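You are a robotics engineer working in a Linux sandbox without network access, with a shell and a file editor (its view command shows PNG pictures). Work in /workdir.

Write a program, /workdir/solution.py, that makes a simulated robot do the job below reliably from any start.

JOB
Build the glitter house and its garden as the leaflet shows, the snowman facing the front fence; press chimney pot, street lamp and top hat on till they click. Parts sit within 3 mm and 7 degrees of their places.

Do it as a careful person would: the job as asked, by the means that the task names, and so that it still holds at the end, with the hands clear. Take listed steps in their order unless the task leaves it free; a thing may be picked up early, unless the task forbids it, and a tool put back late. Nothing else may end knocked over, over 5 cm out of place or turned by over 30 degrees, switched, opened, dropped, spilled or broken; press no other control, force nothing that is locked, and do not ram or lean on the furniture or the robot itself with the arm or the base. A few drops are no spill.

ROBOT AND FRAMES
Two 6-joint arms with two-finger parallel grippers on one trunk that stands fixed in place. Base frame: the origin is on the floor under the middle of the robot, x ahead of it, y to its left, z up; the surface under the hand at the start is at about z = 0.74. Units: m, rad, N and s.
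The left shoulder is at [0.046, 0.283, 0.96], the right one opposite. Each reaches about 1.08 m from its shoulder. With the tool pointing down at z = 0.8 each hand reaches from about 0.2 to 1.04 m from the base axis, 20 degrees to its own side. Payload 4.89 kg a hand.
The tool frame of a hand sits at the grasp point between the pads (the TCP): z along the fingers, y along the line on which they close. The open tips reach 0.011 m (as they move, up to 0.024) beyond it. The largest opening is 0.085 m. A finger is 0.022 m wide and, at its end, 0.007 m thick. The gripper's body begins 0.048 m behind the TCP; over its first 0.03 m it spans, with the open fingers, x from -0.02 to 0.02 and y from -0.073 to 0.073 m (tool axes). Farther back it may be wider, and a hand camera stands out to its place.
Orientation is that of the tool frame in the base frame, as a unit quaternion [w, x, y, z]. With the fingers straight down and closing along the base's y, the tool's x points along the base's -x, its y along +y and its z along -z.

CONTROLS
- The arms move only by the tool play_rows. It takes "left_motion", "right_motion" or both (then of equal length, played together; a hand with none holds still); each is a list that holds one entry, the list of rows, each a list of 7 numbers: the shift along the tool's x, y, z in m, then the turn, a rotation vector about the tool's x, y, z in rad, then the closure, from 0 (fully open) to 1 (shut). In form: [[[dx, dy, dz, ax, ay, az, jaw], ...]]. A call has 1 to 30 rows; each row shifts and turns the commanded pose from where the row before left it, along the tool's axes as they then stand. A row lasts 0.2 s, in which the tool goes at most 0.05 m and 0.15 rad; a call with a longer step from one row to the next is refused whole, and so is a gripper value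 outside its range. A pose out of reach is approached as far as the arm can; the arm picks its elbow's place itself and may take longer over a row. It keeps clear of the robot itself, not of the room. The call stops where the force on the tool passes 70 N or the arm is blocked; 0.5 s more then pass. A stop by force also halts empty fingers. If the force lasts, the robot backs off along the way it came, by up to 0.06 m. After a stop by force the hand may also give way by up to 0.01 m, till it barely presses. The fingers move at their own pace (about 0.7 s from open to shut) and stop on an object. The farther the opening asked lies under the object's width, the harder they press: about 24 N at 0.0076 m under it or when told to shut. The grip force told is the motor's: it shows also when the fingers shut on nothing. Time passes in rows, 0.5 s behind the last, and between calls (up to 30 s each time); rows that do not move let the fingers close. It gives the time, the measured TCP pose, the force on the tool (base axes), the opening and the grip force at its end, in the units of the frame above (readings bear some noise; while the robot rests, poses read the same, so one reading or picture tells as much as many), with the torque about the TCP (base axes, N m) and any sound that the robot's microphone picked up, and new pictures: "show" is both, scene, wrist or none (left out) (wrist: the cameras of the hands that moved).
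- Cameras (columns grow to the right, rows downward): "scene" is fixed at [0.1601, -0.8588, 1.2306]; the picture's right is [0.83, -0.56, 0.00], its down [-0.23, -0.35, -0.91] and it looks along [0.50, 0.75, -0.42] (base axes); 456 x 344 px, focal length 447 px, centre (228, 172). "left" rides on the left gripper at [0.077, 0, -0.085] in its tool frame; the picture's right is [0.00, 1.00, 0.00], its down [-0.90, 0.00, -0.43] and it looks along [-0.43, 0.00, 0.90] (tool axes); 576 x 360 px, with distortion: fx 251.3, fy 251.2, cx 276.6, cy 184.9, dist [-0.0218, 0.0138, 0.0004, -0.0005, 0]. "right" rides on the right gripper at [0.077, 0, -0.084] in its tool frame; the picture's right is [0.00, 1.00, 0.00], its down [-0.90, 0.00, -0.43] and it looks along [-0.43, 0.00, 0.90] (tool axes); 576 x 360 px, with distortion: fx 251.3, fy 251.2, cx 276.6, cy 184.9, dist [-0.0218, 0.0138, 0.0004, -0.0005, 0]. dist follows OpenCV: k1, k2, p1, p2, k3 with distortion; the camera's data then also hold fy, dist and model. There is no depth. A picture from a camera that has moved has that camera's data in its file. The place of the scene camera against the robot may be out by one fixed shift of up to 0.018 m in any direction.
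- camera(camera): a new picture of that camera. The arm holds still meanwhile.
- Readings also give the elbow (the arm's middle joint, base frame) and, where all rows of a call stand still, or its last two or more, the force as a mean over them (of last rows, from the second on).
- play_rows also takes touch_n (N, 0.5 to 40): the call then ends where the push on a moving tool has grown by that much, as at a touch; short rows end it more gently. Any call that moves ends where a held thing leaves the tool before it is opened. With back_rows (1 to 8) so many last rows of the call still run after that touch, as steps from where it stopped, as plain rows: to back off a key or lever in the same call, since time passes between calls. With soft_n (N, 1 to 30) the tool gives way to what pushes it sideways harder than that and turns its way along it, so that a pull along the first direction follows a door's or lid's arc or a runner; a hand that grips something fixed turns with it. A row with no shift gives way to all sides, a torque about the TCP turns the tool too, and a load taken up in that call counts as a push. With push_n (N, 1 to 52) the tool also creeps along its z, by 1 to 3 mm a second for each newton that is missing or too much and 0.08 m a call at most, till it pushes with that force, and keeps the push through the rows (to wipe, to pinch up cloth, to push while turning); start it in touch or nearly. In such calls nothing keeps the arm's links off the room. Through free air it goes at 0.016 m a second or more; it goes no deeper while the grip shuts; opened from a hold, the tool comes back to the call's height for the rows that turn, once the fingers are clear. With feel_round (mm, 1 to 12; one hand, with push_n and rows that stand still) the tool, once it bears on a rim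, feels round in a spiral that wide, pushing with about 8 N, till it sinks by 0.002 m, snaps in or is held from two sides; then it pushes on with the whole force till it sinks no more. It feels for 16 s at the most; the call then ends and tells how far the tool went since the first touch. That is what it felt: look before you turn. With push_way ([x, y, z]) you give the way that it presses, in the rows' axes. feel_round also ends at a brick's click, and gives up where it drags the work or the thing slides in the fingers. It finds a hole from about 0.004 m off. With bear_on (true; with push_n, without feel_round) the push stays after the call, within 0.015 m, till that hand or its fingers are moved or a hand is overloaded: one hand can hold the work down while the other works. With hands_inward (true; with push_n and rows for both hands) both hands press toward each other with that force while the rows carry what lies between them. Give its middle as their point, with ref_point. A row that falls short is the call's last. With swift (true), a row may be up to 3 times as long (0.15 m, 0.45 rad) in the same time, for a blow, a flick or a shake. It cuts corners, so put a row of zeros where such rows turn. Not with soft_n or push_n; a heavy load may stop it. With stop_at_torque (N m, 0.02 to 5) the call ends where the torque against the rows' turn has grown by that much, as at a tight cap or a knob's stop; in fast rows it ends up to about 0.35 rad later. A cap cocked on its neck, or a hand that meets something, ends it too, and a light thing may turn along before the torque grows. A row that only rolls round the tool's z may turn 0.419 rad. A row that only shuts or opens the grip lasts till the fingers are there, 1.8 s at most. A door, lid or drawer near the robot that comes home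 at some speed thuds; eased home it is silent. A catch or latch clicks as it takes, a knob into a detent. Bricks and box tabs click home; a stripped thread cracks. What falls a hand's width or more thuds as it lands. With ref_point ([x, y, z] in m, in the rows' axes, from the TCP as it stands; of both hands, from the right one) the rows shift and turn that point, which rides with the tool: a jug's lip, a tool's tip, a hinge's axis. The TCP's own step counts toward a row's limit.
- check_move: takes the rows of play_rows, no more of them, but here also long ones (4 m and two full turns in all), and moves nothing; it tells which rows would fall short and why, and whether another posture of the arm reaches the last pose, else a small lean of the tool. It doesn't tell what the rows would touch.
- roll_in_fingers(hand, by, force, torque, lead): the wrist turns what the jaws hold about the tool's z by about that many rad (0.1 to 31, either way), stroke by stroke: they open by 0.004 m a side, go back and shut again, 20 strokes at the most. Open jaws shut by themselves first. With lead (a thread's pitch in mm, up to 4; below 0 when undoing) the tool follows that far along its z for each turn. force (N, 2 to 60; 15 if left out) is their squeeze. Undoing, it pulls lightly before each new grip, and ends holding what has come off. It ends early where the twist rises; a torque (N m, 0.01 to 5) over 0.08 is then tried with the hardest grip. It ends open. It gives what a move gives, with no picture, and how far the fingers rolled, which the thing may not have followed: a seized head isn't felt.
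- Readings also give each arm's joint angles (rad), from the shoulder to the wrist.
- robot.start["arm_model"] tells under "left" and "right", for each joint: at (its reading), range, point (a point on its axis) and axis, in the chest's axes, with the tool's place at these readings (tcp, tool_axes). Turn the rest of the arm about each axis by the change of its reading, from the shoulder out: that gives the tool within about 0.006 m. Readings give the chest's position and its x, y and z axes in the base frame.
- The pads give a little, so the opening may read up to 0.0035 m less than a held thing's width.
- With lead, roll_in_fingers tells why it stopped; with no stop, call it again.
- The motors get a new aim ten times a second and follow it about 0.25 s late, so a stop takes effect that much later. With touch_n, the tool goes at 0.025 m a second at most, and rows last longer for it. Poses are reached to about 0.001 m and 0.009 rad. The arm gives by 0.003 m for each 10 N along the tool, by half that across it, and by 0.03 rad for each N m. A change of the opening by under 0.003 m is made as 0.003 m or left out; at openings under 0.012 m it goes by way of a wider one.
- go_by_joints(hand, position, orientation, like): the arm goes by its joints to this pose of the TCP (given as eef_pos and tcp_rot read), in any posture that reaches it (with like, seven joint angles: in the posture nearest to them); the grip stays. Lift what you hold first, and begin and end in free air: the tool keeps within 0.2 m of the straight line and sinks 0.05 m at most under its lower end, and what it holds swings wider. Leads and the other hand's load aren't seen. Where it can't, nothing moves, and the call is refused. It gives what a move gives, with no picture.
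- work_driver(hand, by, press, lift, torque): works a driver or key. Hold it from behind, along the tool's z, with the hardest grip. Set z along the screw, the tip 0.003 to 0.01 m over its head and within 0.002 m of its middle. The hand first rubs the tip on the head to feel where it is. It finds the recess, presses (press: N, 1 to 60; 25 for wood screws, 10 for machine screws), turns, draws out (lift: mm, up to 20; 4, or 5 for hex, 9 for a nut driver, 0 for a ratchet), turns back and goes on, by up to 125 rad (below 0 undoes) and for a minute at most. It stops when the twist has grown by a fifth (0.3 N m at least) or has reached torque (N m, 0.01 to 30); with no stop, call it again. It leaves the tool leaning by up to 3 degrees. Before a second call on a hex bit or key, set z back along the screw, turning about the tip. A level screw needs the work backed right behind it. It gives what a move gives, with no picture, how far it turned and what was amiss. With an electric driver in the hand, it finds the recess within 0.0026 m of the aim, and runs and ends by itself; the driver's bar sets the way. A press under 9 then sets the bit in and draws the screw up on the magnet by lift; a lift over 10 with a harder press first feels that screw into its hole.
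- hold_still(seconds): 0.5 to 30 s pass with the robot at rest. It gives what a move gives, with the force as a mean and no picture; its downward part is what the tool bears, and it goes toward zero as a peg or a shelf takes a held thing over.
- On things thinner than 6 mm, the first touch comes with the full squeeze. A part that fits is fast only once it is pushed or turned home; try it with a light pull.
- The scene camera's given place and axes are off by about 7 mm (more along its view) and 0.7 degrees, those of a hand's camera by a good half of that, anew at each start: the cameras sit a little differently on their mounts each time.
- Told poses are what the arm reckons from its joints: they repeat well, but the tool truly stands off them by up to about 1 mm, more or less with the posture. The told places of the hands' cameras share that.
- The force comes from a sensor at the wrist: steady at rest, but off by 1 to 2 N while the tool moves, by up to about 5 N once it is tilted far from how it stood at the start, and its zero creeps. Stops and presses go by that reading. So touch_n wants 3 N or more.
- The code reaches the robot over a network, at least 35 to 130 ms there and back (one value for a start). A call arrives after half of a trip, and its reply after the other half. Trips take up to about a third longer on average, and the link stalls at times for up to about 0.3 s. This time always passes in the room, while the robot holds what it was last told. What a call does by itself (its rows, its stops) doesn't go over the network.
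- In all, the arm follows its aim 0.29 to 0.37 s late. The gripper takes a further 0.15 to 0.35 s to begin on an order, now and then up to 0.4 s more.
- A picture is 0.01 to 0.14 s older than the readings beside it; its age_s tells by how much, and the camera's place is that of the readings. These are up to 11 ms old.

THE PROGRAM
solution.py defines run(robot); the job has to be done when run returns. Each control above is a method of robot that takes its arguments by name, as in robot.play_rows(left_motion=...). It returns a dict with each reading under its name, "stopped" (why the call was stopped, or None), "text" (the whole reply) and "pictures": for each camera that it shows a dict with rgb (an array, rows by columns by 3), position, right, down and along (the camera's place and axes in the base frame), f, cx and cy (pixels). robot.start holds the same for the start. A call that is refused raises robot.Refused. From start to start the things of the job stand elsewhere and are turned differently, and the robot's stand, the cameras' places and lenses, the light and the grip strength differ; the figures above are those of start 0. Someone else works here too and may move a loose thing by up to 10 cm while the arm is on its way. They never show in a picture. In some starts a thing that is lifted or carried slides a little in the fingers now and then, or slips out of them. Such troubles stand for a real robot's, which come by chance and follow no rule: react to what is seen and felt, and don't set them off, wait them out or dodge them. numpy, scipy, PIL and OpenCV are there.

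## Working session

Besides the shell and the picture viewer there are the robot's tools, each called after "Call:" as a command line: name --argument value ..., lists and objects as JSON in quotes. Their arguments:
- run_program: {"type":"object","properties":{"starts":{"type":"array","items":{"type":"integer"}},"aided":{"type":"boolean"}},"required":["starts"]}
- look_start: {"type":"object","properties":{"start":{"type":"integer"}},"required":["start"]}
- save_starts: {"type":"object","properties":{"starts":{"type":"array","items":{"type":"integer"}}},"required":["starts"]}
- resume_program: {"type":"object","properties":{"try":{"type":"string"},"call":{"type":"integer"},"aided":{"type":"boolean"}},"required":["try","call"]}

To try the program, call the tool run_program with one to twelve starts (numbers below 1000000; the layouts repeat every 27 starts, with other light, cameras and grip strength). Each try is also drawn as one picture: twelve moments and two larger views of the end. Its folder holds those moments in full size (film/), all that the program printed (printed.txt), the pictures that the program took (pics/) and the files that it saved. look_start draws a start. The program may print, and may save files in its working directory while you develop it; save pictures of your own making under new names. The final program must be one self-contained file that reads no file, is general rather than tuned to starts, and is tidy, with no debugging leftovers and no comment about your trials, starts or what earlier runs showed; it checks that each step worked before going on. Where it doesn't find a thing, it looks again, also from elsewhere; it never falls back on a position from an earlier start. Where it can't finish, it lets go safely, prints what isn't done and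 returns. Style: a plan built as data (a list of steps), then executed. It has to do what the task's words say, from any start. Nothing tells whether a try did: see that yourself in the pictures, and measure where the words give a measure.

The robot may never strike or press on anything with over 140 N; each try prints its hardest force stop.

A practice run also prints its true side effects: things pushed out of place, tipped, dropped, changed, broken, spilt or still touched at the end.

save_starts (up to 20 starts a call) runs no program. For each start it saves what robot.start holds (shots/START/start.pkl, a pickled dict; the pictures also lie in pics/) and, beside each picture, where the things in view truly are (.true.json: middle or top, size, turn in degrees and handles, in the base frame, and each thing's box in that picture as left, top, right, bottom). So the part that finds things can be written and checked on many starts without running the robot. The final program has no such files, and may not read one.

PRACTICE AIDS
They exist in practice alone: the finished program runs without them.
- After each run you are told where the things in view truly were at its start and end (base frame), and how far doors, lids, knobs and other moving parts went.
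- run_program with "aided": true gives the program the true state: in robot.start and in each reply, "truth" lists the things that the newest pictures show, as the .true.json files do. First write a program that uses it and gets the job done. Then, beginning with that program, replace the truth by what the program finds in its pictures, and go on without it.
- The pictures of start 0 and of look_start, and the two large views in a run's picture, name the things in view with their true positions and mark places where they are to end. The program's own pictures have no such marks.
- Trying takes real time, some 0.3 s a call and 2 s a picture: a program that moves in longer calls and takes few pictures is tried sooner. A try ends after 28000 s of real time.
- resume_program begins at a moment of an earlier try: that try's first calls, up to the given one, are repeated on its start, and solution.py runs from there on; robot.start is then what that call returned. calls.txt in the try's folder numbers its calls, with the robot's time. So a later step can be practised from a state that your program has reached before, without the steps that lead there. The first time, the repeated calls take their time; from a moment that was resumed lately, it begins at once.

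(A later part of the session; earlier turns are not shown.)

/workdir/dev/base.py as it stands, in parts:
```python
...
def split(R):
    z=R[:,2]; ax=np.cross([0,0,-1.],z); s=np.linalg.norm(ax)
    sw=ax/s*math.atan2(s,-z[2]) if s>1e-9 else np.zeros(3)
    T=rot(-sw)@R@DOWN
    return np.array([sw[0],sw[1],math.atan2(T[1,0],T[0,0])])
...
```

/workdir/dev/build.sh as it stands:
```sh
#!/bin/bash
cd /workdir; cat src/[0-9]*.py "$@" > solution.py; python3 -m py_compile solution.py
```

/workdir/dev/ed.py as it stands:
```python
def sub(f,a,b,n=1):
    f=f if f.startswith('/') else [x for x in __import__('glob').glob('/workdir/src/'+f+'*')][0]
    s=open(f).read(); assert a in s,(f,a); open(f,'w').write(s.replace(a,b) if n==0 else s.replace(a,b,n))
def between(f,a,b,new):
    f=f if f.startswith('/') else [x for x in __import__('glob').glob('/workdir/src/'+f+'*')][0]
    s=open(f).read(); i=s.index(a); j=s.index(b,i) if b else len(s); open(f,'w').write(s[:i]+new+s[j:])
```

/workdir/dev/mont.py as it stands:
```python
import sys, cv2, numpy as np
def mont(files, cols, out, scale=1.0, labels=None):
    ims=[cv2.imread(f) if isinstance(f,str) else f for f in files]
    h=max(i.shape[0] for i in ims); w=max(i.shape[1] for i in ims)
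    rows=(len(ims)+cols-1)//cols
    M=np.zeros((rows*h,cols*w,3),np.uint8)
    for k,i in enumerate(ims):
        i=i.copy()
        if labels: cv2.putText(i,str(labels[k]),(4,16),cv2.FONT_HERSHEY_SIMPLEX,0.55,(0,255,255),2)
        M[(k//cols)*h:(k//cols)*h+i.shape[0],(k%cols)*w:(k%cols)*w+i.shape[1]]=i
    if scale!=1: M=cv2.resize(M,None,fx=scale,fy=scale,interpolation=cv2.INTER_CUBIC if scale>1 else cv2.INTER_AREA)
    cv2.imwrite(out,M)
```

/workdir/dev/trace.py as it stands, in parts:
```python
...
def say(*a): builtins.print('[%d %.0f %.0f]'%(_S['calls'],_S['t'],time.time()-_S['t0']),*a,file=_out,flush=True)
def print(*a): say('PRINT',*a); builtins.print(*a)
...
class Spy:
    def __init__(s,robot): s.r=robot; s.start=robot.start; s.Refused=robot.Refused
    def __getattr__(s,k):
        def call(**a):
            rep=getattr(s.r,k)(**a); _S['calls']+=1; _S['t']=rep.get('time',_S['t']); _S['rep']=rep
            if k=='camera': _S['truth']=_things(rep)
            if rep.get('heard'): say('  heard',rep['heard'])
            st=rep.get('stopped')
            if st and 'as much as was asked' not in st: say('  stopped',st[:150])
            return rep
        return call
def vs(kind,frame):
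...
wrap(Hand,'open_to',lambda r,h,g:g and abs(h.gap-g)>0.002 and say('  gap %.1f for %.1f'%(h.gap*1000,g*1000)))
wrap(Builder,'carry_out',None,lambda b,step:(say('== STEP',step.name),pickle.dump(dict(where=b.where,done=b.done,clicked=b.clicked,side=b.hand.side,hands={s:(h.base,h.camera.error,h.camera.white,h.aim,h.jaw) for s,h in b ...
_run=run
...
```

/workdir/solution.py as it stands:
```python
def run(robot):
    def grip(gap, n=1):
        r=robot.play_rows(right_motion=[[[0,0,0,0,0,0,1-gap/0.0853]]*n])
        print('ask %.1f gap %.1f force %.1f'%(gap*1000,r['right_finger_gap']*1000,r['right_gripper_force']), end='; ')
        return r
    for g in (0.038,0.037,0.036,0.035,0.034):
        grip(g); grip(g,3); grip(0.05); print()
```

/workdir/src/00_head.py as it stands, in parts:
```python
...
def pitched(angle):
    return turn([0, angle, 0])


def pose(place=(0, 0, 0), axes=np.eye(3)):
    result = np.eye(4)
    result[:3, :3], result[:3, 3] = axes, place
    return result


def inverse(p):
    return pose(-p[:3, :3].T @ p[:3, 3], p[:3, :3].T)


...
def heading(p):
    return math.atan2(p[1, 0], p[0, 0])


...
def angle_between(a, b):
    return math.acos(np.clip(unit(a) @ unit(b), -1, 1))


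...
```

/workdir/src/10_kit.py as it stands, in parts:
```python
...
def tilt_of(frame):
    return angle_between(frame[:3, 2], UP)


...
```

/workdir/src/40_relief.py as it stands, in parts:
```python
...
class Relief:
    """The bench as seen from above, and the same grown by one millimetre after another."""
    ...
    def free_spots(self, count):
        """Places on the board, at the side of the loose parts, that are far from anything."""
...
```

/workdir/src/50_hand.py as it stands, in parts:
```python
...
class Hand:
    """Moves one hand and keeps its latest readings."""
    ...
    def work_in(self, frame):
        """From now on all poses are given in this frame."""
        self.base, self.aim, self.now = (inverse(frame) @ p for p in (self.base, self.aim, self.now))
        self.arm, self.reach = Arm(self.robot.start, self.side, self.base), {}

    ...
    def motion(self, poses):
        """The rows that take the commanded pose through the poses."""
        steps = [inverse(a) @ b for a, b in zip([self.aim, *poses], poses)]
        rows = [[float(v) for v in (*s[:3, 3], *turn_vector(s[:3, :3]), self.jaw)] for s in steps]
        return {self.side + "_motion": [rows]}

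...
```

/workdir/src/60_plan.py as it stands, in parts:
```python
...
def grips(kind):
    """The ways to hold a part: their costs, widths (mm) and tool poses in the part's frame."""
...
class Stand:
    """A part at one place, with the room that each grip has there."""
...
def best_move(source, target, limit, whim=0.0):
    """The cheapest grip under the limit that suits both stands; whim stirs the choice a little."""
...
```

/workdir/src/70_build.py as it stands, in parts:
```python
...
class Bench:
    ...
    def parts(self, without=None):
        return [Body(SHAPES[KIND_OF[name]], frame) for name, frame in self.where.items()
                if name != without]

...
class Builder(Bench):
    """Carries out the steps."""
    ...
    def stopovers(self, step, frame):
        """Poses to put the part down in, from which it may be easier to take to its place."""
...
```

```bash
cd /workdir; sed -n '/STEP roof/,$p' runs/017_start1/log.txt | grep -v "search" | cut -c1-190 | head -90
```

```text
[211 472 562] == STEP roof
[219 492 581] close v58 roof 0.84 [  49.  -231.3  -12.1] t1 y-180 err [ 0.5 -1.  -0.4] tilt 0.6/0.0 yaw -0.6
[219 492 582] move 0.3 take 0.1 lean 1 open 38 leave 0.1 lean 0 open 36 to [40.  30.  40.8] t0 y0
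[223 501 590]   free [-0.7  0.6  0. ] [0.1 0.  0.3]
[225 505 595]   free [-0.1 -0.1  0. ] [ 0.1  0.1 -0.8]
[225 505 595] picked gap 20.0
[229 510 602] inhand v61 roof 0.57 moved [ 0.2 -0.2  1.2] | prior err [ 0.5 -0.1  0.2] tilt 0.3/0.0 yaw 0.3 | fit err [ 0.7 -0.3  1.3] tilt 0.6/0.0 yaw 0.3
[233 515 610]   touch [ 0.5 -0.5  8.2] [ 0.2 -0.4 -0.5]
[237 520 617]   touch [1.6 0.1 8.9] [ 0.   0.3 -0.6]
[241 524 627]   touch [-1.3 -0.3 10.5] [0.4 2.  0.2]
[245 528 636]   touch [ 2.3  0.1 10.2] [0.3 0.3 0. ]
[249 533 646]   touch [-3.1  0.1 10.5] [0.3 1.2 0.2]
[253 538 656]   touch [ 3.2  0.1 10.1] [ 0.1  0.2 -0.1]
[257 542 665]   touch [-4.   0.7 10.6] [0.4 1.2 0.3]
[262 548 673] inhand v62 roof 0.64 moved [ 0.7 -0.1 -0.8] | prior err [ 0.4  0.1 -0.9] tilt 0.8/0.0 yaw 0.3 | fit err [ 1.1 -0.1 -1.7] tilt 0.8/0.0 yaw 0.2
[266 554 682]   touch [-0.7  0.3 -0.6] [-0.2  0.2  0.4]
[267 556 685] PRINT roof: it found no way in
[275 572 701] close v64 roof 0.73 [  48.3 -232.   -12. ] t0 y180 err [ 0.6 -0.6 -0.3] tilt 0.3/0.0 yaw -1.0
[275 572 701] move 0.3 take 0.1 lean 0 open 38 leave 0.1 lean 0 open 36 to [40.  30.  40.8] t0 y0
[279 582 710]   free [-0.6 -0.4 -0.9] [0.3 0.4 0.3]
[281 585 716]   free [ 0.2 -0.2 -0.3] [ 0.  -0.5 -0.6]
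[281 585 716] picked gap 20.0
[285 592 727] inhand v67 roof 0.73 moved [ 1.3 -0.  -2.1] | prior err [ 0.6  0.  -0.3] tilt 0.2/0.0 yaw -0.3 | fit err [ 1.9 -0.  -2.4] tilt 0.2/0.0 yaw -0.6
[289 597 735]   touch [-0.3  0.3  7.1] [0.1 0.8 0.8]
[293 603 746]   touch [ 0.9  0.5 -0.7] [ 0.1 -0.1  0.6]
[300 618 763] close v68 roof 0.80 [39.7 28.9 41.8] t1 y-0 err [ 0.5 -1.3 -0.5] tilt 0.7/0.0 yaw -1.0
[300 618 763] == STEP chimney pot
[307 636 780] close v71 chimney pot 0.49 [-116.9 -323.1  -12.1] t0 y0 err [ 0.3 -1.1 -0.4] tilt 0.3/0.0
[307 636 781] move 0.6 take 0.2 lean 0 open 34 leave 0.2 lean 0 open 32 to [ 39.7  29.7 111.8] t0 y0
[312 646 791]   free [0.1 0.2 0.3] [ 0.  -0.1  0. ]
[314 650 795]   free [ 0.1 -0.2 -0.5] [-0.2 -0.4 -0.5]
[314 650 795] picked gap 14.4
[318 655 805] inhand v74 chimney pot 0.39 moved [-0.  -0.   0.3] | prior err [-0.3  0.1 -0.6] tilt 0.3/0.0 | fit err [-0.3  0.1 -0.3] tilt 0.2/0.0
[322 660 814]   touch [0.4 0.1 8.3] [ 0.1 -0.4  0.5]
[326 665 823]   touch [-0.8 -1.7  8.2] [0.1 0.  0.6]
[330 670 836]   touch [-1.2 -0.1  2.6] [-0.4  0.5  1. ]
[331 672 841]   push 8 [-1.1  0.3  2.1] [0.  0.7 7.6]
[332 673 846]   heard snap
[332 673 846]   push 13 [-0.9  0.9  1. ] [-0.5  0.3 13.4]
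[340 691 866] close v75 chimney pot 0.59 [ 39.8  29.9 112.9] t0 y2 err [ 0.6 -0.7 -0.4] tilt 0.2/0.0
[340 691 866] == STEP tall tree
[347 709 886] close v78 tall tree 0.80 [  74.9 -392.4  -13.6] t0 y-2 err [ 0.2 -1.3 -2. ] tilt 0.1/0.0
[347 709 890] move 1.0 take 0.1 lean 0 open 55 leave 0.2 lean 0 open 53 to [ 64. -50.  -9.] t0 y90
[351 722 901]   free [ 0.2  0.3 -0.4] [-0.2  0.   0.7]
[353 726 908]   free [ 0.1  0.5 -0.4] [-0.4  0.  -0.4]
[353 726 908] picked gap 36.4
[355 731 917]   stopped stopped in row 19 (right hand): the held thing left the tool; the commanded pose is now the measured one
[356 732 919] PRINT tall tree: the part left the right hand
[371 766 963] close v86 tall tree 0.82 [  69.3 -194.   -11.5] t34 y67 err [-0.1 -0.5 -1.5] tilt 33.5/34.0
[371 766 968] move 1.3 take 0.1 lean 14 open 55 leave 0.3 lean 20 open 53 to [ 64. -50.  -9.] t0 y90
[375 782 981]   free [ 0.2 -0.6 -0.2] [0.3 0.3 0. ]
[377 785 988]   free [ 0.2 -0.6 -0.1] [ 0.   0.1 -0.7]
[377 785 988] picked gap 36.8
[381 790 995] inhand v89 tall tree 0.71 moved [ 0.1 -0.5 -0.4] | prior err [ 0.5  0.8 -1.6] tilt 0.2/1.0 | fit err [ 0.6  0.3 -2. ] tilt 0.5/1.0
[385 795 1003]   touch [-0.2 -0.6  9. ] [-0.4  0.4  1.4]
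[386 797 1008]   push 8 [-0.  -0.6  9. ] [-1.7 -0.2  7.5]
[387 800 1018]   stopped stopped in row 5 (right hand): it sank and bears again, or is held from two sides; the commanded pose is now the measured one
[388 801 1023]   push 10 feel_round [0.5 0.5 0.6] [-0.5  0.8  1.6]
[395 814 1038] close v90 tall tree 0.88 [ 64.7 -50.1  -9. ] t0 y93 err [ 0.7 -1.  -1.3] tilt 0.0/0.0
[395 814 1038] == STEP back tree
[402 830 1054] close v93 back tree 0.81 [-124.6 -364.1  -13. ] t0 y-5 err [ 0.1 -1.  -1.3] tilt 0.0/0.0
[402 830 1057] move 1.0 take 0.1 lean 0 open 51 leave 0.1 lean 0 open 49 to [  64. -110.   -9.] t0 y45
[406 845 1068]   free [-0.3 -0.3  0.7] [ 0.  -0.3  0.7]
[408 849 1074]   free [ 0.1 -0.5  0.3] [-0.1  0.4 -0.4]
[408 849 1074] picked gap 32.8
[412 855 1083] inhand v96 small tree 0.42 moved [-0.3 -0.4 -1.5] | prior err [ 0.6  0.8 -1.2] tilt 0.2/0.0 | fit err [ 0.3  0.4 -2.7] tilt 0.2/0.0
[416 860 1092]   touch [ 0.9 -0.7  8.4] [-0.1  0.1  0.6]
[417 862 1097]   push 8 [ 1.  -0.6  8.4] [-2.  -0.9  7.1]
[418 865 1109]   stopped stopped in row 5 (right hand): it sank and bears again, or is held from two sides; the commanded pose is now the measured one
[419 866 1112]   push 10 feel_round [ 0.6  1.1 -1.2] [0.3 0.1 0.4]
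[426 880 1126] close v97 back tree 0.81 [  64.7 -109.6   -9. ] t0 y48 err [ 0.1 -0.5 -1.3] tilt 0.0/0.0
[426 880 1126] == STEP left tree
[433 900 1146] close v100 left tree 0.74 [-116.1 -500.7    1. ] t109 y149 err [ 0.2 -0.1 -1.4] tilt 108.7/108.0
[433 900 1147] move 1.2 take 0.4 lean 49 open 51 leave 0.5 lean 60 open 49 to [-102. -408.  -13.] t0 y-30
[437 912 1157]   free [-0.1 -0.2 -0.2] [-0.3  1.5  1.6]
[439 916 1161]   free [-0.1 -0.3 -0.1] [-0.4  1.7  0.8]
[439 916 1161] picked gap 32.8
[446 929 1178] inhand v103 small tree 0.66 moved [-0.4  0.3 -0.9] | prior err [-0.  -0.9 -0.5] tilt 108.6/108.0 | fit err [-0.4 -0.6 -1.4] tilt 108.8/108.0
[450 934 1185]   touch [ 0.6  0.5 -0.6] [-0.5  1.8  2. ]
[451 935 1187] PRINT left tree: the right hand cannot reach its goal
[459 953 1205] close v105 left tree 0.61 [-123.1 -512.1   -0.3] t108 y139 err [ 0.6 -0.2 -1.3] tilt 108.0/108.0
[459 953 1206] move 1.2 take 0.4 lean 48 open 51 leave 0.5 lean 60 open 49 to [-102. -408.  -13.] t0 y-30
[463 964 1215]   free [-0.2  0.4 -0.1] [-0.4  1.7  1.7]
[465 968 1220]   free [-0.2  0.2 -0.1] [-0.7  1.7  0.7]
[465 968 1220] picked gap 31.6
[472 980 1236] inhand v108 small tree 0.54 moved [-1.3  0.7 -7.8] | prior err [ 0.5 -0.6 -2. ] tilt 107.9/108.0 | fit err [-0.8  0.1 -9.8] tilt 107.9/108.0
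[475 984 1241]   free [ 0.5  0.1 -5. ] [-0.3  1.8  1.8]
[476 985 1242] PRINT left tree: the right hand cannot reach its goal
[484 1002 1261] close v110 left tree 0.66 [-122.2 -513.3   -0.3] t108 y142 err [-0.6 -1.5 -1.3] tilt 108.0/108.0
[484 1002 1262] move 1.3 take 0.4 lean 48 open 51 leave 0.5 lean 60 open 49 to [-102. -408.  -13.] t0 y-30
```

```bash
cd /workdir; grep -v "search\|free\|STEP\|picked" runs/017_start0/log.txt | cut -c1-170 | sed -n '18,200p'
```

```text
[118 280 317] close v34 right wall 0.62 [40.6 -4.5 -9. ] t0 y90 err [1.2 1.  0.7] tilt 0.0/0.0 yaw -0.3
[125 296 332] close v37 left wall 0.55 [  4.4 294.6 -13. ] t0 y0 err [1.5 0.3 0.7] tilt 0.0/0.0 yaw -0.3
[125 296 332] move 0.3 take 0.1 lean 0 open 23 leave 0.1 lean 0 open 21 to [40.  64.5 -9. ] t0 y-90
[133 314 352]   touch [-0.7 -0.  -9.2] [-3.4 -0.7  0.4]
[139 326 371] inhand v40 side wall 0.34 moved [ 0.1  0.1 -0.2] | prior err [-0.5  0.4  0.4] tilt 0.3/0.0 yaw -0.1 | fit err [-0.4  0.5  0.2] tilt 0.2/0.0 yaw -0.2
[143 331 379]   touch [-0.  -0.1  8.5] [ 0.7 -0.5  0.2]
[144 333 383]   push 8 [-0.2 -0.3  8.4] [-1.7  0.6  8.3]
[145 337 396]   stopped stopped in row 5 (left hand): it sank and bears again, or is held from two sides; the commanded pose is now the measured one
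[146 338 398]   push 10 feel_round [-0.6 -1.2 -0.2] [0.2 0.4 0.1]
[153 354 415] close v41 left wall 0.59 [40.4 63.7 -9. ] t0 y90 err [0.4 0.2 0.7] tilt 0.0/0.0 yaw -0.3
[160 371 433] close v44 door gable 0.66 [  4.7 202.  -13. ] t0 y-0 err [1.3 0.6 0.2] tilt 0.0/0.0 yaw -0.3
[160 371 434] move 0.3 take 0.1 lean 0 open 23 leave 0.2 lean 0 open 21 to [10. 30. -9.] t0 y0
[171 394 464] inhand v47 door gable 0.72 moved [ 0.2  0.1 -0.5] | prior err [-0.   0.2  0.3] tilt 0.0/0.0 yaw -0.3 | fit err [ 0.2  0.3 -0.2] tilt 0.4/0.0 yaw -0.2
[175 400 474]   touch [ 0.3  0.1 -0.1] [ 0.5 -0.3 -0.2]
[182 416 491] close v48 door gable 0.65 [10.5 29.8 -9. ] t0 y-0 err [1.3 1.4 0.2] tilt 0.0/0.0 yaw -0.3
[189 433 509] close v51 back gable 0.63 [ 74.7 202.4 -13. ] t0 y-0 err [1.4 0.7 0.2] tilt 0.0/0.0 yaw -0.3
[189 433 510] move 0.3 take 0.1 lean 0 open 23 leave 0.2 lean 0 open 21 to [70. 30. -9.] t0 y0
[197 452 535]   touch [-0.4  0.6 -9.8] [-1.8 -2.1 -0.5]
[200 456 546]   touch [-0.2 -0.4 -6.7] [ 0.8 -0.1 -0.5]
[206 466 563] inhand v54 back gable 0.65 moved [ 0.2 -0.2  0.2] | prior err [-0.2  1.   0.8] tilt 0.1/0.0 yaw -0.2 | fit err [0.  0.9 1. ] tilt 0.0/0.0 yaw -0.1
[210 473 574]   touch [-0.  -0.1  0.2] [ 0.2 -1.   0.4]
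[217 488 588] close v55 back gable 0.59 [70.3 30.1 -9. ] t0 y-0 err [0.1 1.5 0.2] tilt 0.0/0.0 yaw 0.7
[225 512 612] close v58 roof 0.74 [  48.3 -231.4  -13. ] t0 y1 err [0.2 0.2 0.7] tilt 0.0/0.0 yaw 0.3
[225 512 612] move 0.3 take 0.1 lean 0 open 38 leave 0.1 lean 0 open 36 to [40.  30.  40.8] t0 y0
[235 530 636] inhand v61 roof 0.66 moved [ 1.6  0.  -1.6] | prior err [-0.2  0.4  0.8] tilt 0.1/0.0 yaw -0.5 | fit err [ 1.4  0.5 -0.8] tilt 0.2/0.0 yaw -0.6
[239 535 647]   touch [ 0.9 -0.4  6.7] [0.  0.2 1.1]
[243 541 660]   touch [ 1.4 -0.3 -1.1] [-0.3 -0.4  1.2]
[250 556 677] close v62 roof 0.73 [40.  29.4 40.4] t1 y-0 err [0.5 0.6 0. ] tilt 0.9/0.0 yaw -0.5
[257 574 694] close v65 chimney pot 0.43 [ 113.7 -283.8  -22.1] t4 y1 err [ 0.1 -0.   0.6] tilt 4.1/0.0
[257 574 700] move 1.9 take 1.0 lean 12 open 24 leave 0.1 lean 10 open 32 to [ 40.3  30.4 110.3] t0 y0
[269 601 731] inhand v68 chimney pot 0.58 moved [-0.2 -0.   1.6] | prior err [-0.5 -0.3 -0.3] tilt 0.2/2.0 | fit err [-0.7 -0.3  1.2] tilt 0.2/2.0
[272 605 740]   heard snap
[273 606 743]   touch [0.5 0.3 3.3] [ 0.1  0.1 -0.6]
[280 622 759] close v69 chimney pot 0.58 [ 41.1  30.3 111.9] t0 y2 err [0.3 0.9 0.6] tilt 0.3/0.0
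[287 639 776] close v72 tall tree 0.71 [ 102.7 -329.7  -11.3] t63 y26 err [ 0.1 -0.  -0.3] tilt 63.3/63.0
[287 639 779] move 1.6 take 0.5 lean 3 open 45 leave 0.6 lean 60 open 53 to [ -37. -391.  -13.] t0 y-75
[299 665 809] inhand v75 tall tree 0.61 moved [ 0.1  0.6 -1.8] | prior err [-0.7  0.8 -0.7] tilt 0.1/1.0 | fit err [-0.6  1.3 -2.5] tilt 1.2/1.0
[303 671 819]   touch [ 0.2  0.4 -2.8] [-0.1 -1.1  2.2]
[312 692 842] close v77 tall tree 0.74 [ -36.5 -391.7  -14.7] t0 y-75 err [ 0.7  0.3 -1.1] tilt 0.2/0.0
[312 692 845] move 1.0 take 0.1 lean 0 open 55 leave 0.2 lean 0 open 53 to [ 64. -50.  -9.] t0 y90
[322 715 873] inhand v80 tall tree 0.54 moved [ 0.4 -0.3  0.5] | prior err [-0.5  0.5 -0.7] tilt 0.1/0.0 | fit err [-0.1  0.2 -0.2] tilt 0.1/0.0
[326 721 884]   touch [ 0.7 -0.4 -0.5] [ 0.5 -0.6  1.2]
[333 736 901] close v81 tall tree 0.77 [ 64.7 -50.1 -10.3] t0 y88 err [ 0.6  0.5 -0.7] tilt 0.2/0.0
[340 755 921] close v84 back tree 0.77 [-125.1 -350.4  -14.8] t0 y0 err [ 0.1  0.1 -1.1] tilt 0.4/0.0
[340 755 924] move 1.0 take 0.1 lean 0 open 51 leave 0.1 lean 0 open 49 to [  64. -110.   -9.] t0 y45
[350 778 947] inhand v87 small tree 0.53 moved [-0.   0.1  0.7] | prior err [-0.1 -0.5 -1.2] tilt 0.2/1.0 | fit err [-0.2 -0.4 -0.5] tilt 0.6/1.0
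[354 784 958]   touch [ 0.1  0.  -0.6] [0.9 0.7 1.4]
[361 798 974] close v88 back tree 0.82 [  64.8 -110.3  -10.4] t0 y50 err [ 0.3  0.3 -0.7] tilt 0.2/0.0
[368 816 992] close v91 left tree 0.79 [  73.8 -445.2  -24.1] t0 y-1 err [-0.1  0.4 -1.4] tilt 0.5/0.0
[368 816 996] move 2.0 take 0.4 lean 50 open 51 leave 0.4 lean 50 open 49 to [-4. 96. -9.] t0 y-45
[381 850 1030] inhand v94 small tree 0.47 moved [-0.1  0.   0.2] | prior err [ 0.   0.4 -0.8] tilt 0.1/0.0 | fit err [-0.1  0.5 -0.6] tilt 0.5/0.0
[385 855 1039]   touch [0.4 0.3 7.8] [ 1.2 -0.1 -2.1]
[386 856 1045]   push 8 [ 0.2 -0.  -1.5] [-1.1 -2.5  9.1]
[396 876 1066] close v95 left tree 0.79 [ -3.7  95.9 -10.5] t0 y-42 err [ 0.1 -0.2 -0.9] tilt 0.4/0.0
[405 893 1083] close v98 street lamp 0.56 [-153.6 -233.6  -10.6] t84 y25 -
[405 893 1084] move 1.5 take 0.3 lean 24 open 24 leave 0.7 lean 60 open 28 to [-28. -14.   0.] t0 y0
[415 913 1110] inhand v101 street lamp 0.40 moved [ 0.9 -0.1  0.6] | prior - | fit -
[419 918 1121]   touch [-0.2 -0.1  7.6] [ 1.6  0.8 -0.8]
[423 922 1131]   touch [-1.1 -1.1  7.4] [ 1.6  0.8 -1.1]
[427 927 1141]   touch [-1.4  0.3  7.1] [ 2.   1.  -1.4]
[431 932 1151]   touch [-1.1  0.8  7.2] [ 3.   0.2 -1.4]
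[435 936 1162]   touch [0.8 1.7 7.2] [ 1.2  0.7 -0.9]
[438 940 1172]   heard snap
[439 941 1176]   touch [ 2.1 -0.5 -0.3] [ 1.4  1.6 -4.9]
[447 959 1195] close v102 street lamp 0.61 [-28.1 -12.9  -1.8] t2 y1 -
[454 977 1214] close v105 snowman 0.56 [ -57.8 -270.4  -13.6] t1 y1 err [0.6 0.  0.6] tilt 0.9/0.0 yaw 0.5
[454 977 1218] move 0.4 take 0.1 lean 1 open 44 leave 0.2 lean 0 open 42 to [ -4. -76.  -9.] t0 y0
[465 1004 1245] inhand v108 snowman 0.54 moved [-0.4  0.6 -0.1] | prior err [ 0.4 -0.4  0.6] tilt 0.1/1.0 yaw 0.8 | fit err [0.  0.3 0.4] tilt 0.8/1.0 yaw 0.8
[469 1010 1258]   touch [ 0.1  0.  -0.7] [ 1.1 -0.2  1.6]
[476 1026 1279] close v109 snowman 0.52 [ -3.9 -76.2 -10. ] t0 y1 err [0.1 0.7 0.1] tilt 0.4/0.0 yaw 1.8
[483 1047 1299] close v112 top hat 0.79 [ -38.7 -433.1  -14.2] t0 y5 -
[483 1047 1300] move 0.6 take 0.1 lean 0 open 34 leave 0.2 lean 0 open 32 to [ -3.5 -76.2  41. ] t0 y0
[492 1062 1317] inhand v115 top hat 0.72 moved [ 0.7  0.  -0.4] | prior - | fit -
[496 1067 1329]   touch [ 0.2 -0.   1.5] [ 1.5 -0.6  1.2]
[497 1069 1336]   push 8 [ 0.6 -0.   1.3] [1.3 0.1 9.3]
[498 1071 1342]   heard snap
[498 1071 1342]   push 13 [ 0.6 -0.2 -0. ] [ 1.2 -0.4 11.2]
[506 1087 1359] close v116 top hat 0.83 [ -3.5 -76.1  41.9] t1 y-3 -
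[514 1107 1379] close v119 gate 0.66 [-65.4 201.7 -13. ] t0 y0 err [1.3 0.7 0.7] tilt 0.0/0.0 yaw -0.3
[514 1107 1380] move 0.3 take 0.1 lean 0 open 64 leave 0.1 lean 0 open 62 to [-64.  30.  -9.] t0 y180
[523 1126 1405]   stopped stopped in row 5 (left hand): the held thing left the tool; the commanded pose is now the measured one
[524 1127 1406] PRINT gate: the part left the left hand
[537 1154 1439] close v126 gate 0.78 [-20.4  73.7   2.5] t90 y-112 err [0.3 1.2 0.3] tilt 90.0/90.0 yaw 90.0
[537 1154 1441] move 3.9 take 0.6 lean 40 open 54 leave 0.5 lean 50 open 62 to [-64.  30.  -9.] t0 y180
[548 1178 1478] inhand v129 gate 0.79 moved [ 0.5  0.1 -0.1] | prior err [0.1 0.2 0.2] tilt 0.2/1.0 yaw -0.5 | fit err [0.6 0.2 0. ] tilt 0.9/1.0 yaw -0.4
[552 1183 1485]   touch [0.1 0.4 8.9] [-3.8 -3.3  1.3]
[553 1185 1489]   push 8 [-0.   0.2  8.7] [-3.9 -2.4  7.2]
[554 1190 1500]   stopped stopped in row 5 (left hand): it sank and bears again, or is held from two sides; the commanded pose is now the measured one
[555 1191 1503]   push 10 feel_round [ 1.6 -1.  -0.6] [-2.9 -3.1  1.3]
[564 1208 1518] close v130 gate 0.72 [-63.3  29.6  -9. ] t0 y-0 err [0.5 1.6 0.7] tilt 0.0/0.0 yaw -0.3
[571 1222 1529] close v133 right fence 0.39 [  3.5 380.2 -13. ] t0 y0 err [1.1 0.9 0.2] tilt 0.0/0.0 yaw -0.3
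[571 1222 1530] move 0.3 take 0.1 lean 0 open 74 leave 0.1 lean 0 open 72 to [-64. -83.  -9.] t0 y0
[582 1245 1550] inhand v136 fence 0.40 moved [-0.   0.  -0.1] | prior err [0.9 0.1 0.4] tilt 0.1/0.0 yaw -0.1 | fit err [0.8 0.1 0.4] tilt 0.1/0.0 yaw -0.1
[586 1250 1558]   touch [ 0.5 -0.6  8.2] [ 0.9 -1.4  1. ]
[587 1252 1562]   push 8 [ 0.8 -1.1  7.7] [ 0.5 -4.   7.8]
[588 1254 1570]   stopped stopped in row 5 (left hand): it sank and bears again, or is held from two sides; the commanded pose is now the measured one
[589 1255 1572]   push 10 feel_round [-0.  -0.9 -0.4] [ 0.6 -1.3  1.3]
[596 1269 1584] close v137 right fence 0.45 [-63.5 -83.2  -9. ] t0 y-0 err [0.7 0.8 0.2] tilt 0.0/0.0 yaw 0.7
[603 1288 1599] close v140 middle fence 0.48 [-65.7 294.6 -13. ] t0 y-0 err [1.4 0.7 0.2] tilt 0.0/0.0 yaw -0.3
[603 1288 1601] move 0.6 take 0.2 lean 20 open 23 leave 0.2 lean 20 open 21 to [-64. -24.  -9.] t0 y180
[615 1318 1629] inhand v143 fence 0.20 moved [ 0. -0.  0.] | prior err [-0.4  0.1 -0.1] tilt 0.3/1.0 yaw -0.0 | fit err [-0.4  0.1 -0.1] tilt 0.3/1.0 yaw -0.0
[619 1323 1637]   touch [0.2 0.  8.5] [-0.4 -1.2  1. ]
[620 1325 1641]   push 8 [ 0.2 -0.6  8. ] [-1.  -2.   7.6]
[621 1328 1649]   stopped stopped in row 5 (left hand): it sank and bears again, or is held from two sides; the commanded pose is now the measured one
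[622 1329 1652]   push 10 feel_round [-0.7 -0.8 -0.3] [ 0.  -2.2  1.7]
[630 1344 1664] close v144 middle fence 0.38 [-63.9 -23.5  -9. ] t0 y-0 err [0.7 1.5 0.2] tilt 0.0/0.0 yaw -0.3
[637 1358 1675] close v147 left fence 0.41 [-65.9 379.8 -13. ] t0 y-0 err [1.6 0.8 0.2] tilt 0.0/0.0 yaw -0.3
[637 1358 1676] move 0.4 take 0.1 lean 0 open 23 leave 0.2 lean 0 open 21 to [-64.  84.  -9.] t0 y0
[648 1384 1701] inhand v150 fence 0.26 moved [  0.  -0. -12.] | prior err [-0.2 -0.2  0. ] tilt 0.1/0.0 yaw -0.2 | fit err [ -0.2  -0.2 -12. ] tilt 0.1/0.0 yaw -0.2
[652 1389 1709]   touch [-0.1 -0.5  8.6] [ 0.4 -1.9  1.3]
[653 1391 1713]   push 8 [-0.2 -0.9  8.2] [ 0.8 -3.2  9.3]
[654 1394 1721]   stopped stopped in row 5 (left hand): it sank and bears again, or is held from two sides; the commanded pose is now the measured one
[655 1394 1724]   push 10 feel_round [-0.4 -0.9 -0.4] [ 0.6 -1.2  1.3]
[662 1409 1736] close v151 left fence 0.44 [-63.3  84.3  -9. ] t0 y-0 err [0.7 1.3 0.2] tilt 0.0/0.0 yaw -0.3
[669 1423 1748] close v154 side fence 0.44 [ 74.1 380.4 -13. ] t0 y-0 err [1.7 0.7 0.2] tilt 0.0/0.0 yaw -0.3
[669 1423 1748] move 0.3 take 0.1 lean 10 open 23 leave 0.1 lean 10 open 21 to [ -28. -127.   -9.] t0 y90
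[677 1442 1767]   touch [-0.7 -0.6 -8. ] [-4.3 -2.6  2. ]
[683 1455 1786] inhand v157 fence 0.27 moved [0.1 0.  0.1] | prior err [ 1.  -0.2  0.9] tilt 0.2/0.0 yaw 0.0 | fit err [ 1.1 -0.1  1.1] tilt 0.3/0.0 yaw 0.0
[687 1460 1794]   touch [-0.3 -0.2  8.5] [-0.7 -1.4  1.5]
[688 1462 1799]   push 8 [ 0.2 -0.3  8.1] [ 0.4 -1.8  8. ]
[689 1464 1807]   stopped stopped in row 5 (left hand): it sank and bears again, or is held from two sides; the commanded pose is now the measured one
[690 1465 1810]   push 10 feel_round [ 0.1 -0.3 -0.2] [-0.4 -2.   1.1]
[697 1480 1824] close v158 side fence 0.44 [ -27.8 -126.6   -9. ] t0 y90 err [1.3 1.3 0.2] tilt 0.0/0.0 yaw -0.3
[700 1488 1830] PRINT The house and its garden are built.
[700 1488 1830] END
```

```bash
cd /workdir; ls shots | tr '\n' ' '; cat dev/x6.py | head -20; cat dev/p1.py; python3 - <<'E'
import pickle
d=pickle.load(open('shots/1/start.pkl','rb')); print(d.keys()); print(d['arm_model']['right'])
E
```

```text
0 1 10 11 12 13 14 15 16 17 18 19 2 20 21 22 23 24 25 26 3 4 5 6 7 8 9 
np.set_printoptions(suppress=True, linewidth=200, precision=2)
def run(robot):
    st=robot.start
    def rep(n,r):
        w,x,y,z=r['left_tcp_rot']; R=Rotation.from_quat([x,y,z,w]).as_matrix(); p=pose(r['left_eef_pos'],R); global P0
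        if n=='start': P0=p
        print(n,(p-P0)[:3,3]*1000,turn_vector(R@P0[:3,:3].T)/DEG,r['left_ft_force'],r['left_torque'],(r.get('stopped') or '')[:120])
    rep('start',st)
    still=[[0,0,0,0,0,0,1]]; up=[[0,0,-0.002,0,0,0,1]]
    rep('lift',robot.play_rows(left_motion=[up*6],touch_n=4))
    rep('still',robot.play_rows(left_motion=[still*3]))
    for i in range(2): rep('soft',robot.play_rows(left_motion=[still*6],soft_n=1.5))
    for i in range(3):
        try: r=robot.play_rows(left_motion=[up*3],touch_n=4,soft_n=1.5); rep('softlift',r)
        except robot.Refused as e: print(e); rep('lift',robot.play_rows(left_motion=[up*3],touch_n=4))
# offline planner test on the recorded layouts
from lib import *
from multiprocessing import Pool
cv2.setNumThreads(1)
class Rob: pass
def fake(r):
    kr,kl,T=data(r); rob=Rob(); rob.start=pickle.load(open(f'/workdir/shots/{sno(r)}/start.pkl','rb'))
    b=Builder(rob)
    for h in b.hands.values(): h.work_in(kr)
    F=pickle.load(open(r+'found.pkl','rb'))
    slots={'gate':[0],'door gable':[1],'back gable':[2],'side wall':[4,5],'fence':[3,6,7,8]}
    for s in PLAN:
        if s.kind in PANELS: b.where[s.name]=RACK_SLOTS[slots[s.kind].pop(0)]
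        else:
            i=[k for k,f in F].index(s.kind); f=F.pop(i)[1]
            if s.kind=='chimney pot':
                t=[t for t in T if t['name']=='chimney pot'][0]['tilt']
                if abs(t-tilt_of(f)/DEG)>100: f=f@pose([0,0,0.016],pitched(math.pi))
            b.where[s.name]=f
    return b
def desc(m):
    if not m.take: return 'NONE'
    def e(b): return '%.1f/l%d/o%d'%(b.cost,angle_between(b.tool[:3,2],-UP)/DEG,b.opening*1000-m.width*1000)
    return '%.1f(%s>%s)'%(m.cost,e(m.take),e(m.leave))
def one(r):
    b=fake(r); out=[]; t0=time.time(); first=r==sel[0]
    def pick(step,move,relief): b.last=move; return move.held
    def put(step,held,goal,*a): b.where[step.name]=goal
    b.pick,b.put=pick,put
    for s in PLAN:
        if s.kind in PANELS and not first: b.where[s.name]=b.goal(s); continue
        b.hand=b.hands[s.side]; t1=time.time(); o='%s t%d'%(s.name,tilt_of(b.where[s.name])/DEG); n=0; worst=0
        try:
            viewpoints(b.hand,s.kind,b.where[s.name],b.parts(s.name))
            while True:
                d=b.bring(s,n,0); o+=' '+desc(b.last); n+=1; worst=max(worst,b.last.cost)
                if d: break
        except Trouble as e: o+=' '+str(e); b.where[s.name]=b.goal(s); worst=99
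        if first or worst>1.5 or n>1: out.append(o+' %.0fs'%(time.time()-t1))
    return '%d %.0fs '%(sno(r),time.time()-t0)+' | '.join(out)
nums=[a for a in sys.argv[1:] if a.isdigit()]
sel=[r for r in DATA if not nums or str(sno(r)) in nums]
if __name__=='__main__':
    with Pool(2) as p:
        for o in p.imap(one,sel): print(o,flush=True)
dict_keys(['stopped', 'text', 'time', 'left_eef_pos', 'left_tcp_rot', 'left_ft_force', 'left_torque', 'left_finger_gap', 'left_gripper_force', 'left_joint angles', 'left_elbow', 'right_eef_pos', 'right_tcp_rot', 'right_ft_force', 'right_torque', 'right_finger_gap', 'right_gripper_force', 'right_joint angles', 'right_elbow', 'chest position', 'chest axes', 'pictures', 'arm_model'])
{'at': [0.29147, 0.24086, 0.0, 1.49034, 1.73067, 1.5701, 0.29164], 'range': [[-2.96706, 2.96706], [-1.65806, 1.95477], [0.0, 0.0], [0.03491, 2.86234], [-1.15192, 4.76475], [-2.96706, 2.96706], [-3.05433, 3.05433]], 'point': [[0.06, -0.42, 0.0], [0.0203, -0.2878, 0.0], [0.0203, -0.2878, 0.0], [0.1551, -0.3842, 0.4127], [0.5257, -0.273, 0.3502], [0.4892, -0.1513, 0.3502], [0.585, -0.1225, 0.2501]], 'axis': [[0.0, 0.0, 1.0], [-0.2873, 0.9578, 0.0], [0.0, 0.0, 0.0], [-0.2873, 0.9578, 0.0], [0.2873, -0.9578, 0.0], [-0.9578, -0.2873, 0.0004], [-0.0006, 0.0006, -1.0]], 'slides': [False, False, False, False, False, False, False], 'tcp': [0.5849, -0.1225, 0.1081], 'tool_axes': [[-1.0, 0.0002, 0.0006], [0.0002, 1.0, 0.0006], [-0.0006, 0.0006, -1.0]]}
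```

```bash
cd /workdir; cat > dev/resume.py <<'E'
# usage: resume.py run "step name" [extra tail file] -> builds solution.py that resumes at this step; prints the call
import sys,pickle,base64,subprocess,os
run,step=sys.argv[1:3]
st=pickle.load(open(f'/workdir/runs/{run}/state_{step.replace(" ","_")}.pkl','rb'))
if 'start' not in st:
    d=pickle.load(open('/workdir/shots/%s/start.pkl'%run.split('start')[1],'rb')); st['start']={k:d[k] for k in ('arm_model','chest position','chest axes')}
tail='''
import base64
_ST=pickle.loads(base64.b64decode(%r))
def restored(b):
    b.where,b.done,b.clicked=_ST['where'],_ST['done'],_ST['clicked']
    for s,(base,err,white,aim,jaw) in _ST['hands'].items():
        h=b.hands[s]; h.work_in(inverse(base)); h.camera.error,h.camera.white,h.aim,h.jaw=err,white,aim,jaw
    b.hand=b.hands[_ST['side']]; _S['calls']=_ST['call']
    for k,v in _ST.get('extra',{}).items(): setattr(b,k,v)
Builder.find_plate=restored
_run2=run
def run(robot):
    robot.start.update(_ST['start']); _run2(robot)
_co=Builder.carry_out
class _Enough(Exception): pass
def _carry(b,step):
    if step.name not in b.done: _co(b,step)
    if step.name==%r: raise _Enough()
Builder.carry_out=_carry
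'''%(base64.b64encode(pickle.dumps(st)).decode(),os.environ.get('UNTIL',''))
open('/tmp/tail.py','w').write(tail)
subprocess.run(['/workdir/dev/build.sh','dev/trace.py','/tmp/tail.py',*sys.argv[3:]],check=True)
print('call',st['call'])
E
cd dev; python3 - <<'E'
from ed import *
sub('/workdir/dev/trace.py',"call=_S['calls']),open('state_","call=_S['calls'],start={k:_S['start'][k] for k in ('arm_model','chest position','chest axes')}),open('state_")
sub('/workdir/dev/trace.py',"s.Refused=robot.Refused","s.Refused=robot.Refused; _S['start']=robot.start")
sub('/workdir/dev/trace.py',"            return rep\n","            if k=='play_rows' and ('short' in rep['text'] or 'reach' in rep['text']): say('  text',rep['text'].split('time:')[0][:300])\n            return rep\n")
E
cd ..; cat > /tmp/x.py <<'E'
_mv=Hand.move
def _move(h,goal,step=0.04):
    a=h.aim
    try: _mv(h,goal,step)
    except Trouble:
        say('FAILED from',inverse(h.base)@a*1000,'to',inverse(h.base)@goal*1000,'now',inverse(h.base)@h.now*1000, _S['rep']['text'][:900])
        say(h.robot.check_move(**h.motion(h.arm.between(h.aim,goal,0.2,0.6)))['text'])
        raise _Enough()
Hand.move=_move
E
python3 dev/resume.py 017_start1 "left tree" /tmp/x.py
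```

```text
call 426
```

Call:
resume_program --try "017_start1" --call 426 --aided true

```text
start 1: the program ran to its end; ended at 925 s after 19 calls; force stops 0; side effects: house tree1 is still touched; picture: runs/020_start1/film.png
truly, at the start (base frame, m): side wall middle [0.636, 0.355, 0.778], turned -90.0 degrees; side wall middle [0.566, 0.355, 0.778], turned -90.0 degrees; back gable middle [0.636, 0.262, 0.798], turned -90.0 degrees; door gable middle [0.566, 0.262, 0.798], turned -90.0 degrees; garden gate middle [0.496, 0.262, 0.772], turned -90.0 degrees; picket fence middle [0.496, 0.355, 0.769], turned -90.0 degrees; picket fence middle [0.496, 0.44, 0.769], turned -90.0 degrees; picket fence middle [0.566, 0.44, 0.769], turned -90.0 degrees; picket fence middle [0.636, 0.44, 0.769], turned -90.0 degrees; small glitter tree middle [0.433, -0.303, 0.777], turned -97.0 degrees; small glitter tree middle [0.459, -0.459, 0.754], turned -147.0 degrees; tall glitter tree middle [0.632, -0.333, 0.783], turned -142.0 degrees; battery tea light middle [0.474, -0.154, 0.769], turned -100.0 degrees; glitter roof middle [0.608, -0.172, 0.788], turned -90.0 degrees; snowman middle [0.501, -0.21, 0.778], turned -90.0 degrees; chimney pot middle [0.441, -0.262, 0.757], turned -30.0 degrees
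truly, at the end (base frame, m): side wall middle [0.601, 0.055, 0.782], turned 0.0 degrees; side wall middle [0.601, 0.124, 0.782], turned 0.0 degrees; back gable middle [0.631, 0.089, 0.802], turned -90.0 degrees; door gable middle [0.572, 0.089, 0.802], turned -90.0 degrees; garden gate middle [0.496, 0.262, 0.772], turned -90.0 degrees; picket fence middle [0.496, 0.355, 0.769], turned -90.0 degrees; picket fence middle [0.496, 0.44, 0.769], turned -90.0 degrees; picket fence middle [0.566, 0.44, 0.769], turned -90.0 degrees; picket fence middle [0.636, 0.44, 0.769], turned -90.0 degrees; small glitter tree middle [0.454, -0.348, 0.8], turned -83.0 degrees; tall glitter tree middle [0.625, 0.009, 0.787], turned 3.0 degrees; glitter roof middle [0.602, 0.089, 0.842], turned -90.0 degrees; snowman middle [0.501, -0.21, 0.778], turned -90.0 degrees; chimney pot middle [0.602, 0.089, 0.882], turned -75.0 degrees; street lamp middle [0.438, -0.225, 0.756], turned -126.0 degrees; top hat middle [0.571, -0.378, 0.757], turned 57.0 degrees
CRASH kin(step.kind)))
    ~~~~~~~~~~~^^^^^^^^^^^^^^^^^^^^^^^^^^^^^^^^^^^^^^^^^^^^^^^^^^^^^^^^^^^^^^^^^^^^^^^^^^^^^^^
  File "solution.py", line 1230, in travel
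    self.move(goal, step=0.012)
    ~~~~~~~~~^^^^^^^^^^^^^^^^^^
  File "solution.py", line 1820, in _move
    raise _Enough()
<run_path>._Enough
```

```bash
cd /workdir; cat runs/020*/log.txt | cut -c1-420
```

```text
[426 0 754] == STEP left tree
[433 900 769] close v2 left tree 0.75 [-115.9 -501.1    0.8] t109 y126 err [ 0.3 -0.7 -1.5] tilt 108.6/108.0
[433 900 771] move 1.2 take 0.4 lean 49 open 51 leave 0.5 lean 60 open 49 to [-102. -408.  -13.] t0 y-30
[437 912 778]   free [ 0.2 -0.2 -0. ] [-0.4  1.6  2. ]
[439 917 781]   free [-0.3  0.   0. ] [-0.2  0.9  1.1]
[439 917 781] picked gap 32.8
[442 923 787]   text 
[443 924 788]   text 
[444 925 789]   text 
[444 925 789] FAILED from [[-433.   508.8  744.1  440.9]
 [ 256.1  860.9 -439.7 -339.9]
 [-864.3    0.2 -503.   798.7]
 [   0.     0.     0.  1000. ]] to [[-432.   509.   744.5  441.1]
 [ 255.5  860.8 -440.2 -339.7]
 [-864.9    0.  -501.9  794.4]
 [   0.     0.     0.  1000. ]] now [[-440.5  507.9  740.3  440.5]
 [ 260.   861.4 -436.3 -340.7]
 [-859.3    0.3 -511.5  797.6]
 [   0.     0.     0.  1000. ]] time: 924.6
left_eef_pos: [0.3811, 0.5508, 1.1003]
left_tcp_rot: [0.0, 0.0, 1.0, -0.002]
left_ft_force: [-0.1, 0.1, -0.7]
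left_torque: [0.0, 0.0, 0.01]
left_finger_gap: 0.0208
left_gripper_force: 0.0
left_joint angles: [-0.785, -0.417, 0.0, 2.004, 1.585, 1.569, -0.785]
left_elbow: [-0.0569, 0.293, 1.349]
right_eef_pos: [0.4405, -0.3407, 0.7976]
right_tcp_rot: [0.477, 0.229, 0.839, -0.13]
right_ft_force: [0.4, -0.8, -1.2]
right_torque: [-0.08, -0.12, 0.06]
right_finger_gap: 0.0328
right_gripper_force: 40.2
right_joint angles: [0.23, 0.993, 0.0, 2.63, 4.503, 2.206, 0.456]
right_elbow: [0.405, -0.3319, 1.192]
right hand out of reach, approached as far as the arm can: row 1 (row 1: the arm would meet the robot's body; short by 0.003 m and 0.017 rad)
right joints allow a turn about the tool's z of: [2.443, -3.491]
chest position: [0.0001, 0.0001, 0.9601]
chest axes: [[1.0, 0.0, 0.0], [0.0, 1.
[445 925 789] right hand would fall short: row 1 (row 1: the arm would meet the robot's body; short by 0.003 m and 0.017 rad; no clear posture reaches the last pose from here; it does with the tool turned by [-0.105, 0.07, -0.227] rad about the base axes)
[445 925 789] Traceback (most recent call last):
  File "solution.py", line 1816, in _move
    try: _mv(h,goal,step)
         ~~~^^^^^^^^^^^^^
  File "solution.py", line 1191, in move
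    raise Trouble(f"the {self.side} hand cannot reach its goal")
<run_path>.Trouble: the right hand cannot reach its goal

During handling of the above exception, another exception occurred:

Traceback (most recent call last):
  File "solution.py", line 1791, in run
    try: _run(Spy(robot))
         ~~~~^^^^^^^^^^^^
  File "solution.py", line 1729, in run
    builder.carry_out(step)
    ~~~~~~~~~~~~~~~~~^^^^^^
  File "solution.py", line 1810, in _carry
    if step.name not in b.done: _co(b,step)
                                ~~~^^^^^^^^
  File "solution.py", line 1766, in new
    r=old(*a,**k)
  File "solution.py", line 1589, in carry_out
    just_put = self.bring(step, stopovers, 0.15 * troubles)
  File "solution.py", line 1630, in bring
    self.put(step, held, goal, move.leave.opening, *((step.fit, step.aside) if direct else ()))
    ~~~~~~~~^^^^^^^^^^^^^^^^^^^^^^^^^^^^^^^^^^^^^^^^^^^^^^^^^^^^^^^^^^^^^^^^^^^^^^^^^^^^^^^^^^^
  File "solution.py", line 1664, in put
    hand.travel(over @ inverse(held), Relief(self.parts()), carry(held, part_skin(step.kind)))
    ~~~~~~~~~~~^^^^^^^^^^^^^^^^^^^^^^^^^^^^^^^^^^^^^^^^^^^^^^^^^^^^^^^^^^^^^^^^^^^^^^^^^^^^^^^
  File "solution.py", line 1230, in travel
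    self.move(goal, step=0.012)
    ~~~~~~~~~^^^^^^^^^^^^^^^^^^
  File "solution.py", line 1820, in _move
    raise _Enough()
<run_path>._Enough

[445 925 789] END
```

```bash
cd /workdir/dev; export OMP_NUM_THREADS=1 OPENBLAS_NUM_THREADS=1; cat >> lib.py <<'E'
class Rob:
    def check_move(s,**k): return {'text':'every row is in reach'}
def restore(run,step):
    st=pickle.load(open(f'/workdir/runs/{run}/state_{step.replace(" ","_")}.pkl','rb'))
    rob=Rob(); rob.start=pickle.load(open('/workdir/shots/%d/start.pkl'%(int(run.split('start')[1])%27),'rb')); rob.start.update(st.get('start',{}))
    b=Builder(rob); b.where,b.done=st['where'],st['done']
    for s,(base,err,white,aim,jaw) in st['hands'].items():
        h=b.hands[s]; h.work_in(inverse(base)); h.camera.error,h.camera.white,h.aim,h.jaw=err,white,aim,jaw
    s=[p for p in PLAN if p.name==step][0]; b.hand=b.hands[s.side]
    return b,s
def short(f): return '%s t%.0f y%.0f'%(np.round(f[:3,3]*1000,1),tilt_of(f)/DEG,heading(f)/DEG)
def desc(m):
    if not m.take: return 'NONE'
    def e(b): return '%.1f/l%d/o%d'%(b.cost,angle_between(b.tool[:3,2],-UP)/DEG,b.opening*1000-m.width*1000)
    return '%.1f(%s>%s)'%(m.cost,e(m.take),e(m.leave))
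E
cat > /tmp/a.py <<'E'
from lib import *
b,s=restore('017_start3','chimney pot')
for n,f in b.where.items():
    if n not in b.done and KIND_OF[n] not in PANELS: print(n,short(f))
f=b.where[s.name]; others=b.parts(s.name)
src=Stand(b.hand,s.kind,f,others,PICK_MARGINS)
print(len(grips(s.kind)[0]))
R=Relief(others); print(list(R.free_spots(4)))
for g in list(b.stopovers(s,f))[:8]:
    print(short(g),desc(best_move(src,Stand(b.hand,s.kind,g,others,PLACE_MARGINS),12)))
f=pose([0.0186,-0.4786,-0.0069],pitched(math.pi))
src=Stand(b.hand,s.kind,f,others,PICK_MARGINS)
for g in list(b.stopovers(s,f))[:8]:
    print(short(g),desc(best_move(src,Stand(b.hand,s.kind,g,others,PLACE_MARGINS),12)))
E
PYTHONPATH=. python3 /tmp/a.py
```

```text
Traceback (most recent call last):
  File "/tmp/a.py", line 1, in <module>
    from lib import *
  File "/workdir/dev/lib.py", line 3, in <module>
    from mont import mont
  File "/workdir/dev/mont.py", line 1, in <module>
    import sys, cv2, numpy as np
ModuleNotFoundError: No module named 'cv2'
```

```bash
cd /workdir/dev; export OMP_NUM_THREADS=1 OPENBLAS_NUM_THREADS=1; echo $PYTHONPATH; cat > /workdir/dev/py <<'E'
#!/bin/bash
export OMP_NUM_THREADS=1 OPENBLAS_NUM_THREADS=1; PYTHONPATH=$PYTHONPATH:/workdir/dev exec python3 "$@"
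E
chmod +x py; ./py /tmp/a.py
```

```text
tall tree [  96.  -390.9  -13. ] t0 y0
back tree [-127.8 -222.5  -13. ] t0 y4
left tree [-121.9 -322.4  -13. ] t0 y6
snowman [ -59. -270.  -13.] t0 y3
street lamp [-118.9 -404.1   -1.5] t100 y69
chimney pot [  17.7 -478.2   -5.9] t180 y180
top hat [ -32.1 -433.9  -13. ] t0 y2
1285
[array([-0.044, -0.174, -0.013]), array([-0.035, -0.392, -0.013]), array([-0.004, -0.195, -0.013]), array([ 0.026, -0.23 , -0.013])]
[ -44.  -174.    -4.7] t90 y0 2.1(0.7/l60/o12>0.4/l29/o10)
[ -44.  -174.    -4.7] t90 y60 2.1(0.7/l60/o12>0.3/l29/o16)
[ -44.  -174.    -4.7] t90 y120 2.1(0.7/l60/o12>0.4/l29/o16)
[ -44.  -174.    -4.7] t90 y180 2.7(1.3/l49/o8>0.4/l40/o10)
[ -44.  -174.    -4.7] t90 y-120 2.1(0.7/l60/o12>0.4/l29/o16)
[ -44.  -174.    -4.7] t90 y-60 2.1(0.7/l60/o12>0.3/l29/o16)
[ -35.  -392.    -4.7] t90 y0 2.1(0.7/l60/o12>0.4/l29/o10)
[ -35.  -392.    -4.7] t90 y60 2.1(0.7/l60/o12>0.3/l29/o16)
[ -44.  -174.    -4.7] t90 y0 NONE
[ -44.  -174.    -4.7] t90 y60 NONE
[ -44.  -174.    -4.7] t90 y120 NONE
[ -44.  -174.    -4.7] t90 y180 NONE
[ -44.  -174.    -4.7] t90 y-120 NONE
[ -44.  -174.    -4.7] t90 y-60 NONE
[ -35.  -392.    -4.7] t90 y0 NONE
[ -35.  -392.    -4.7] t90 y60 NONE
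```

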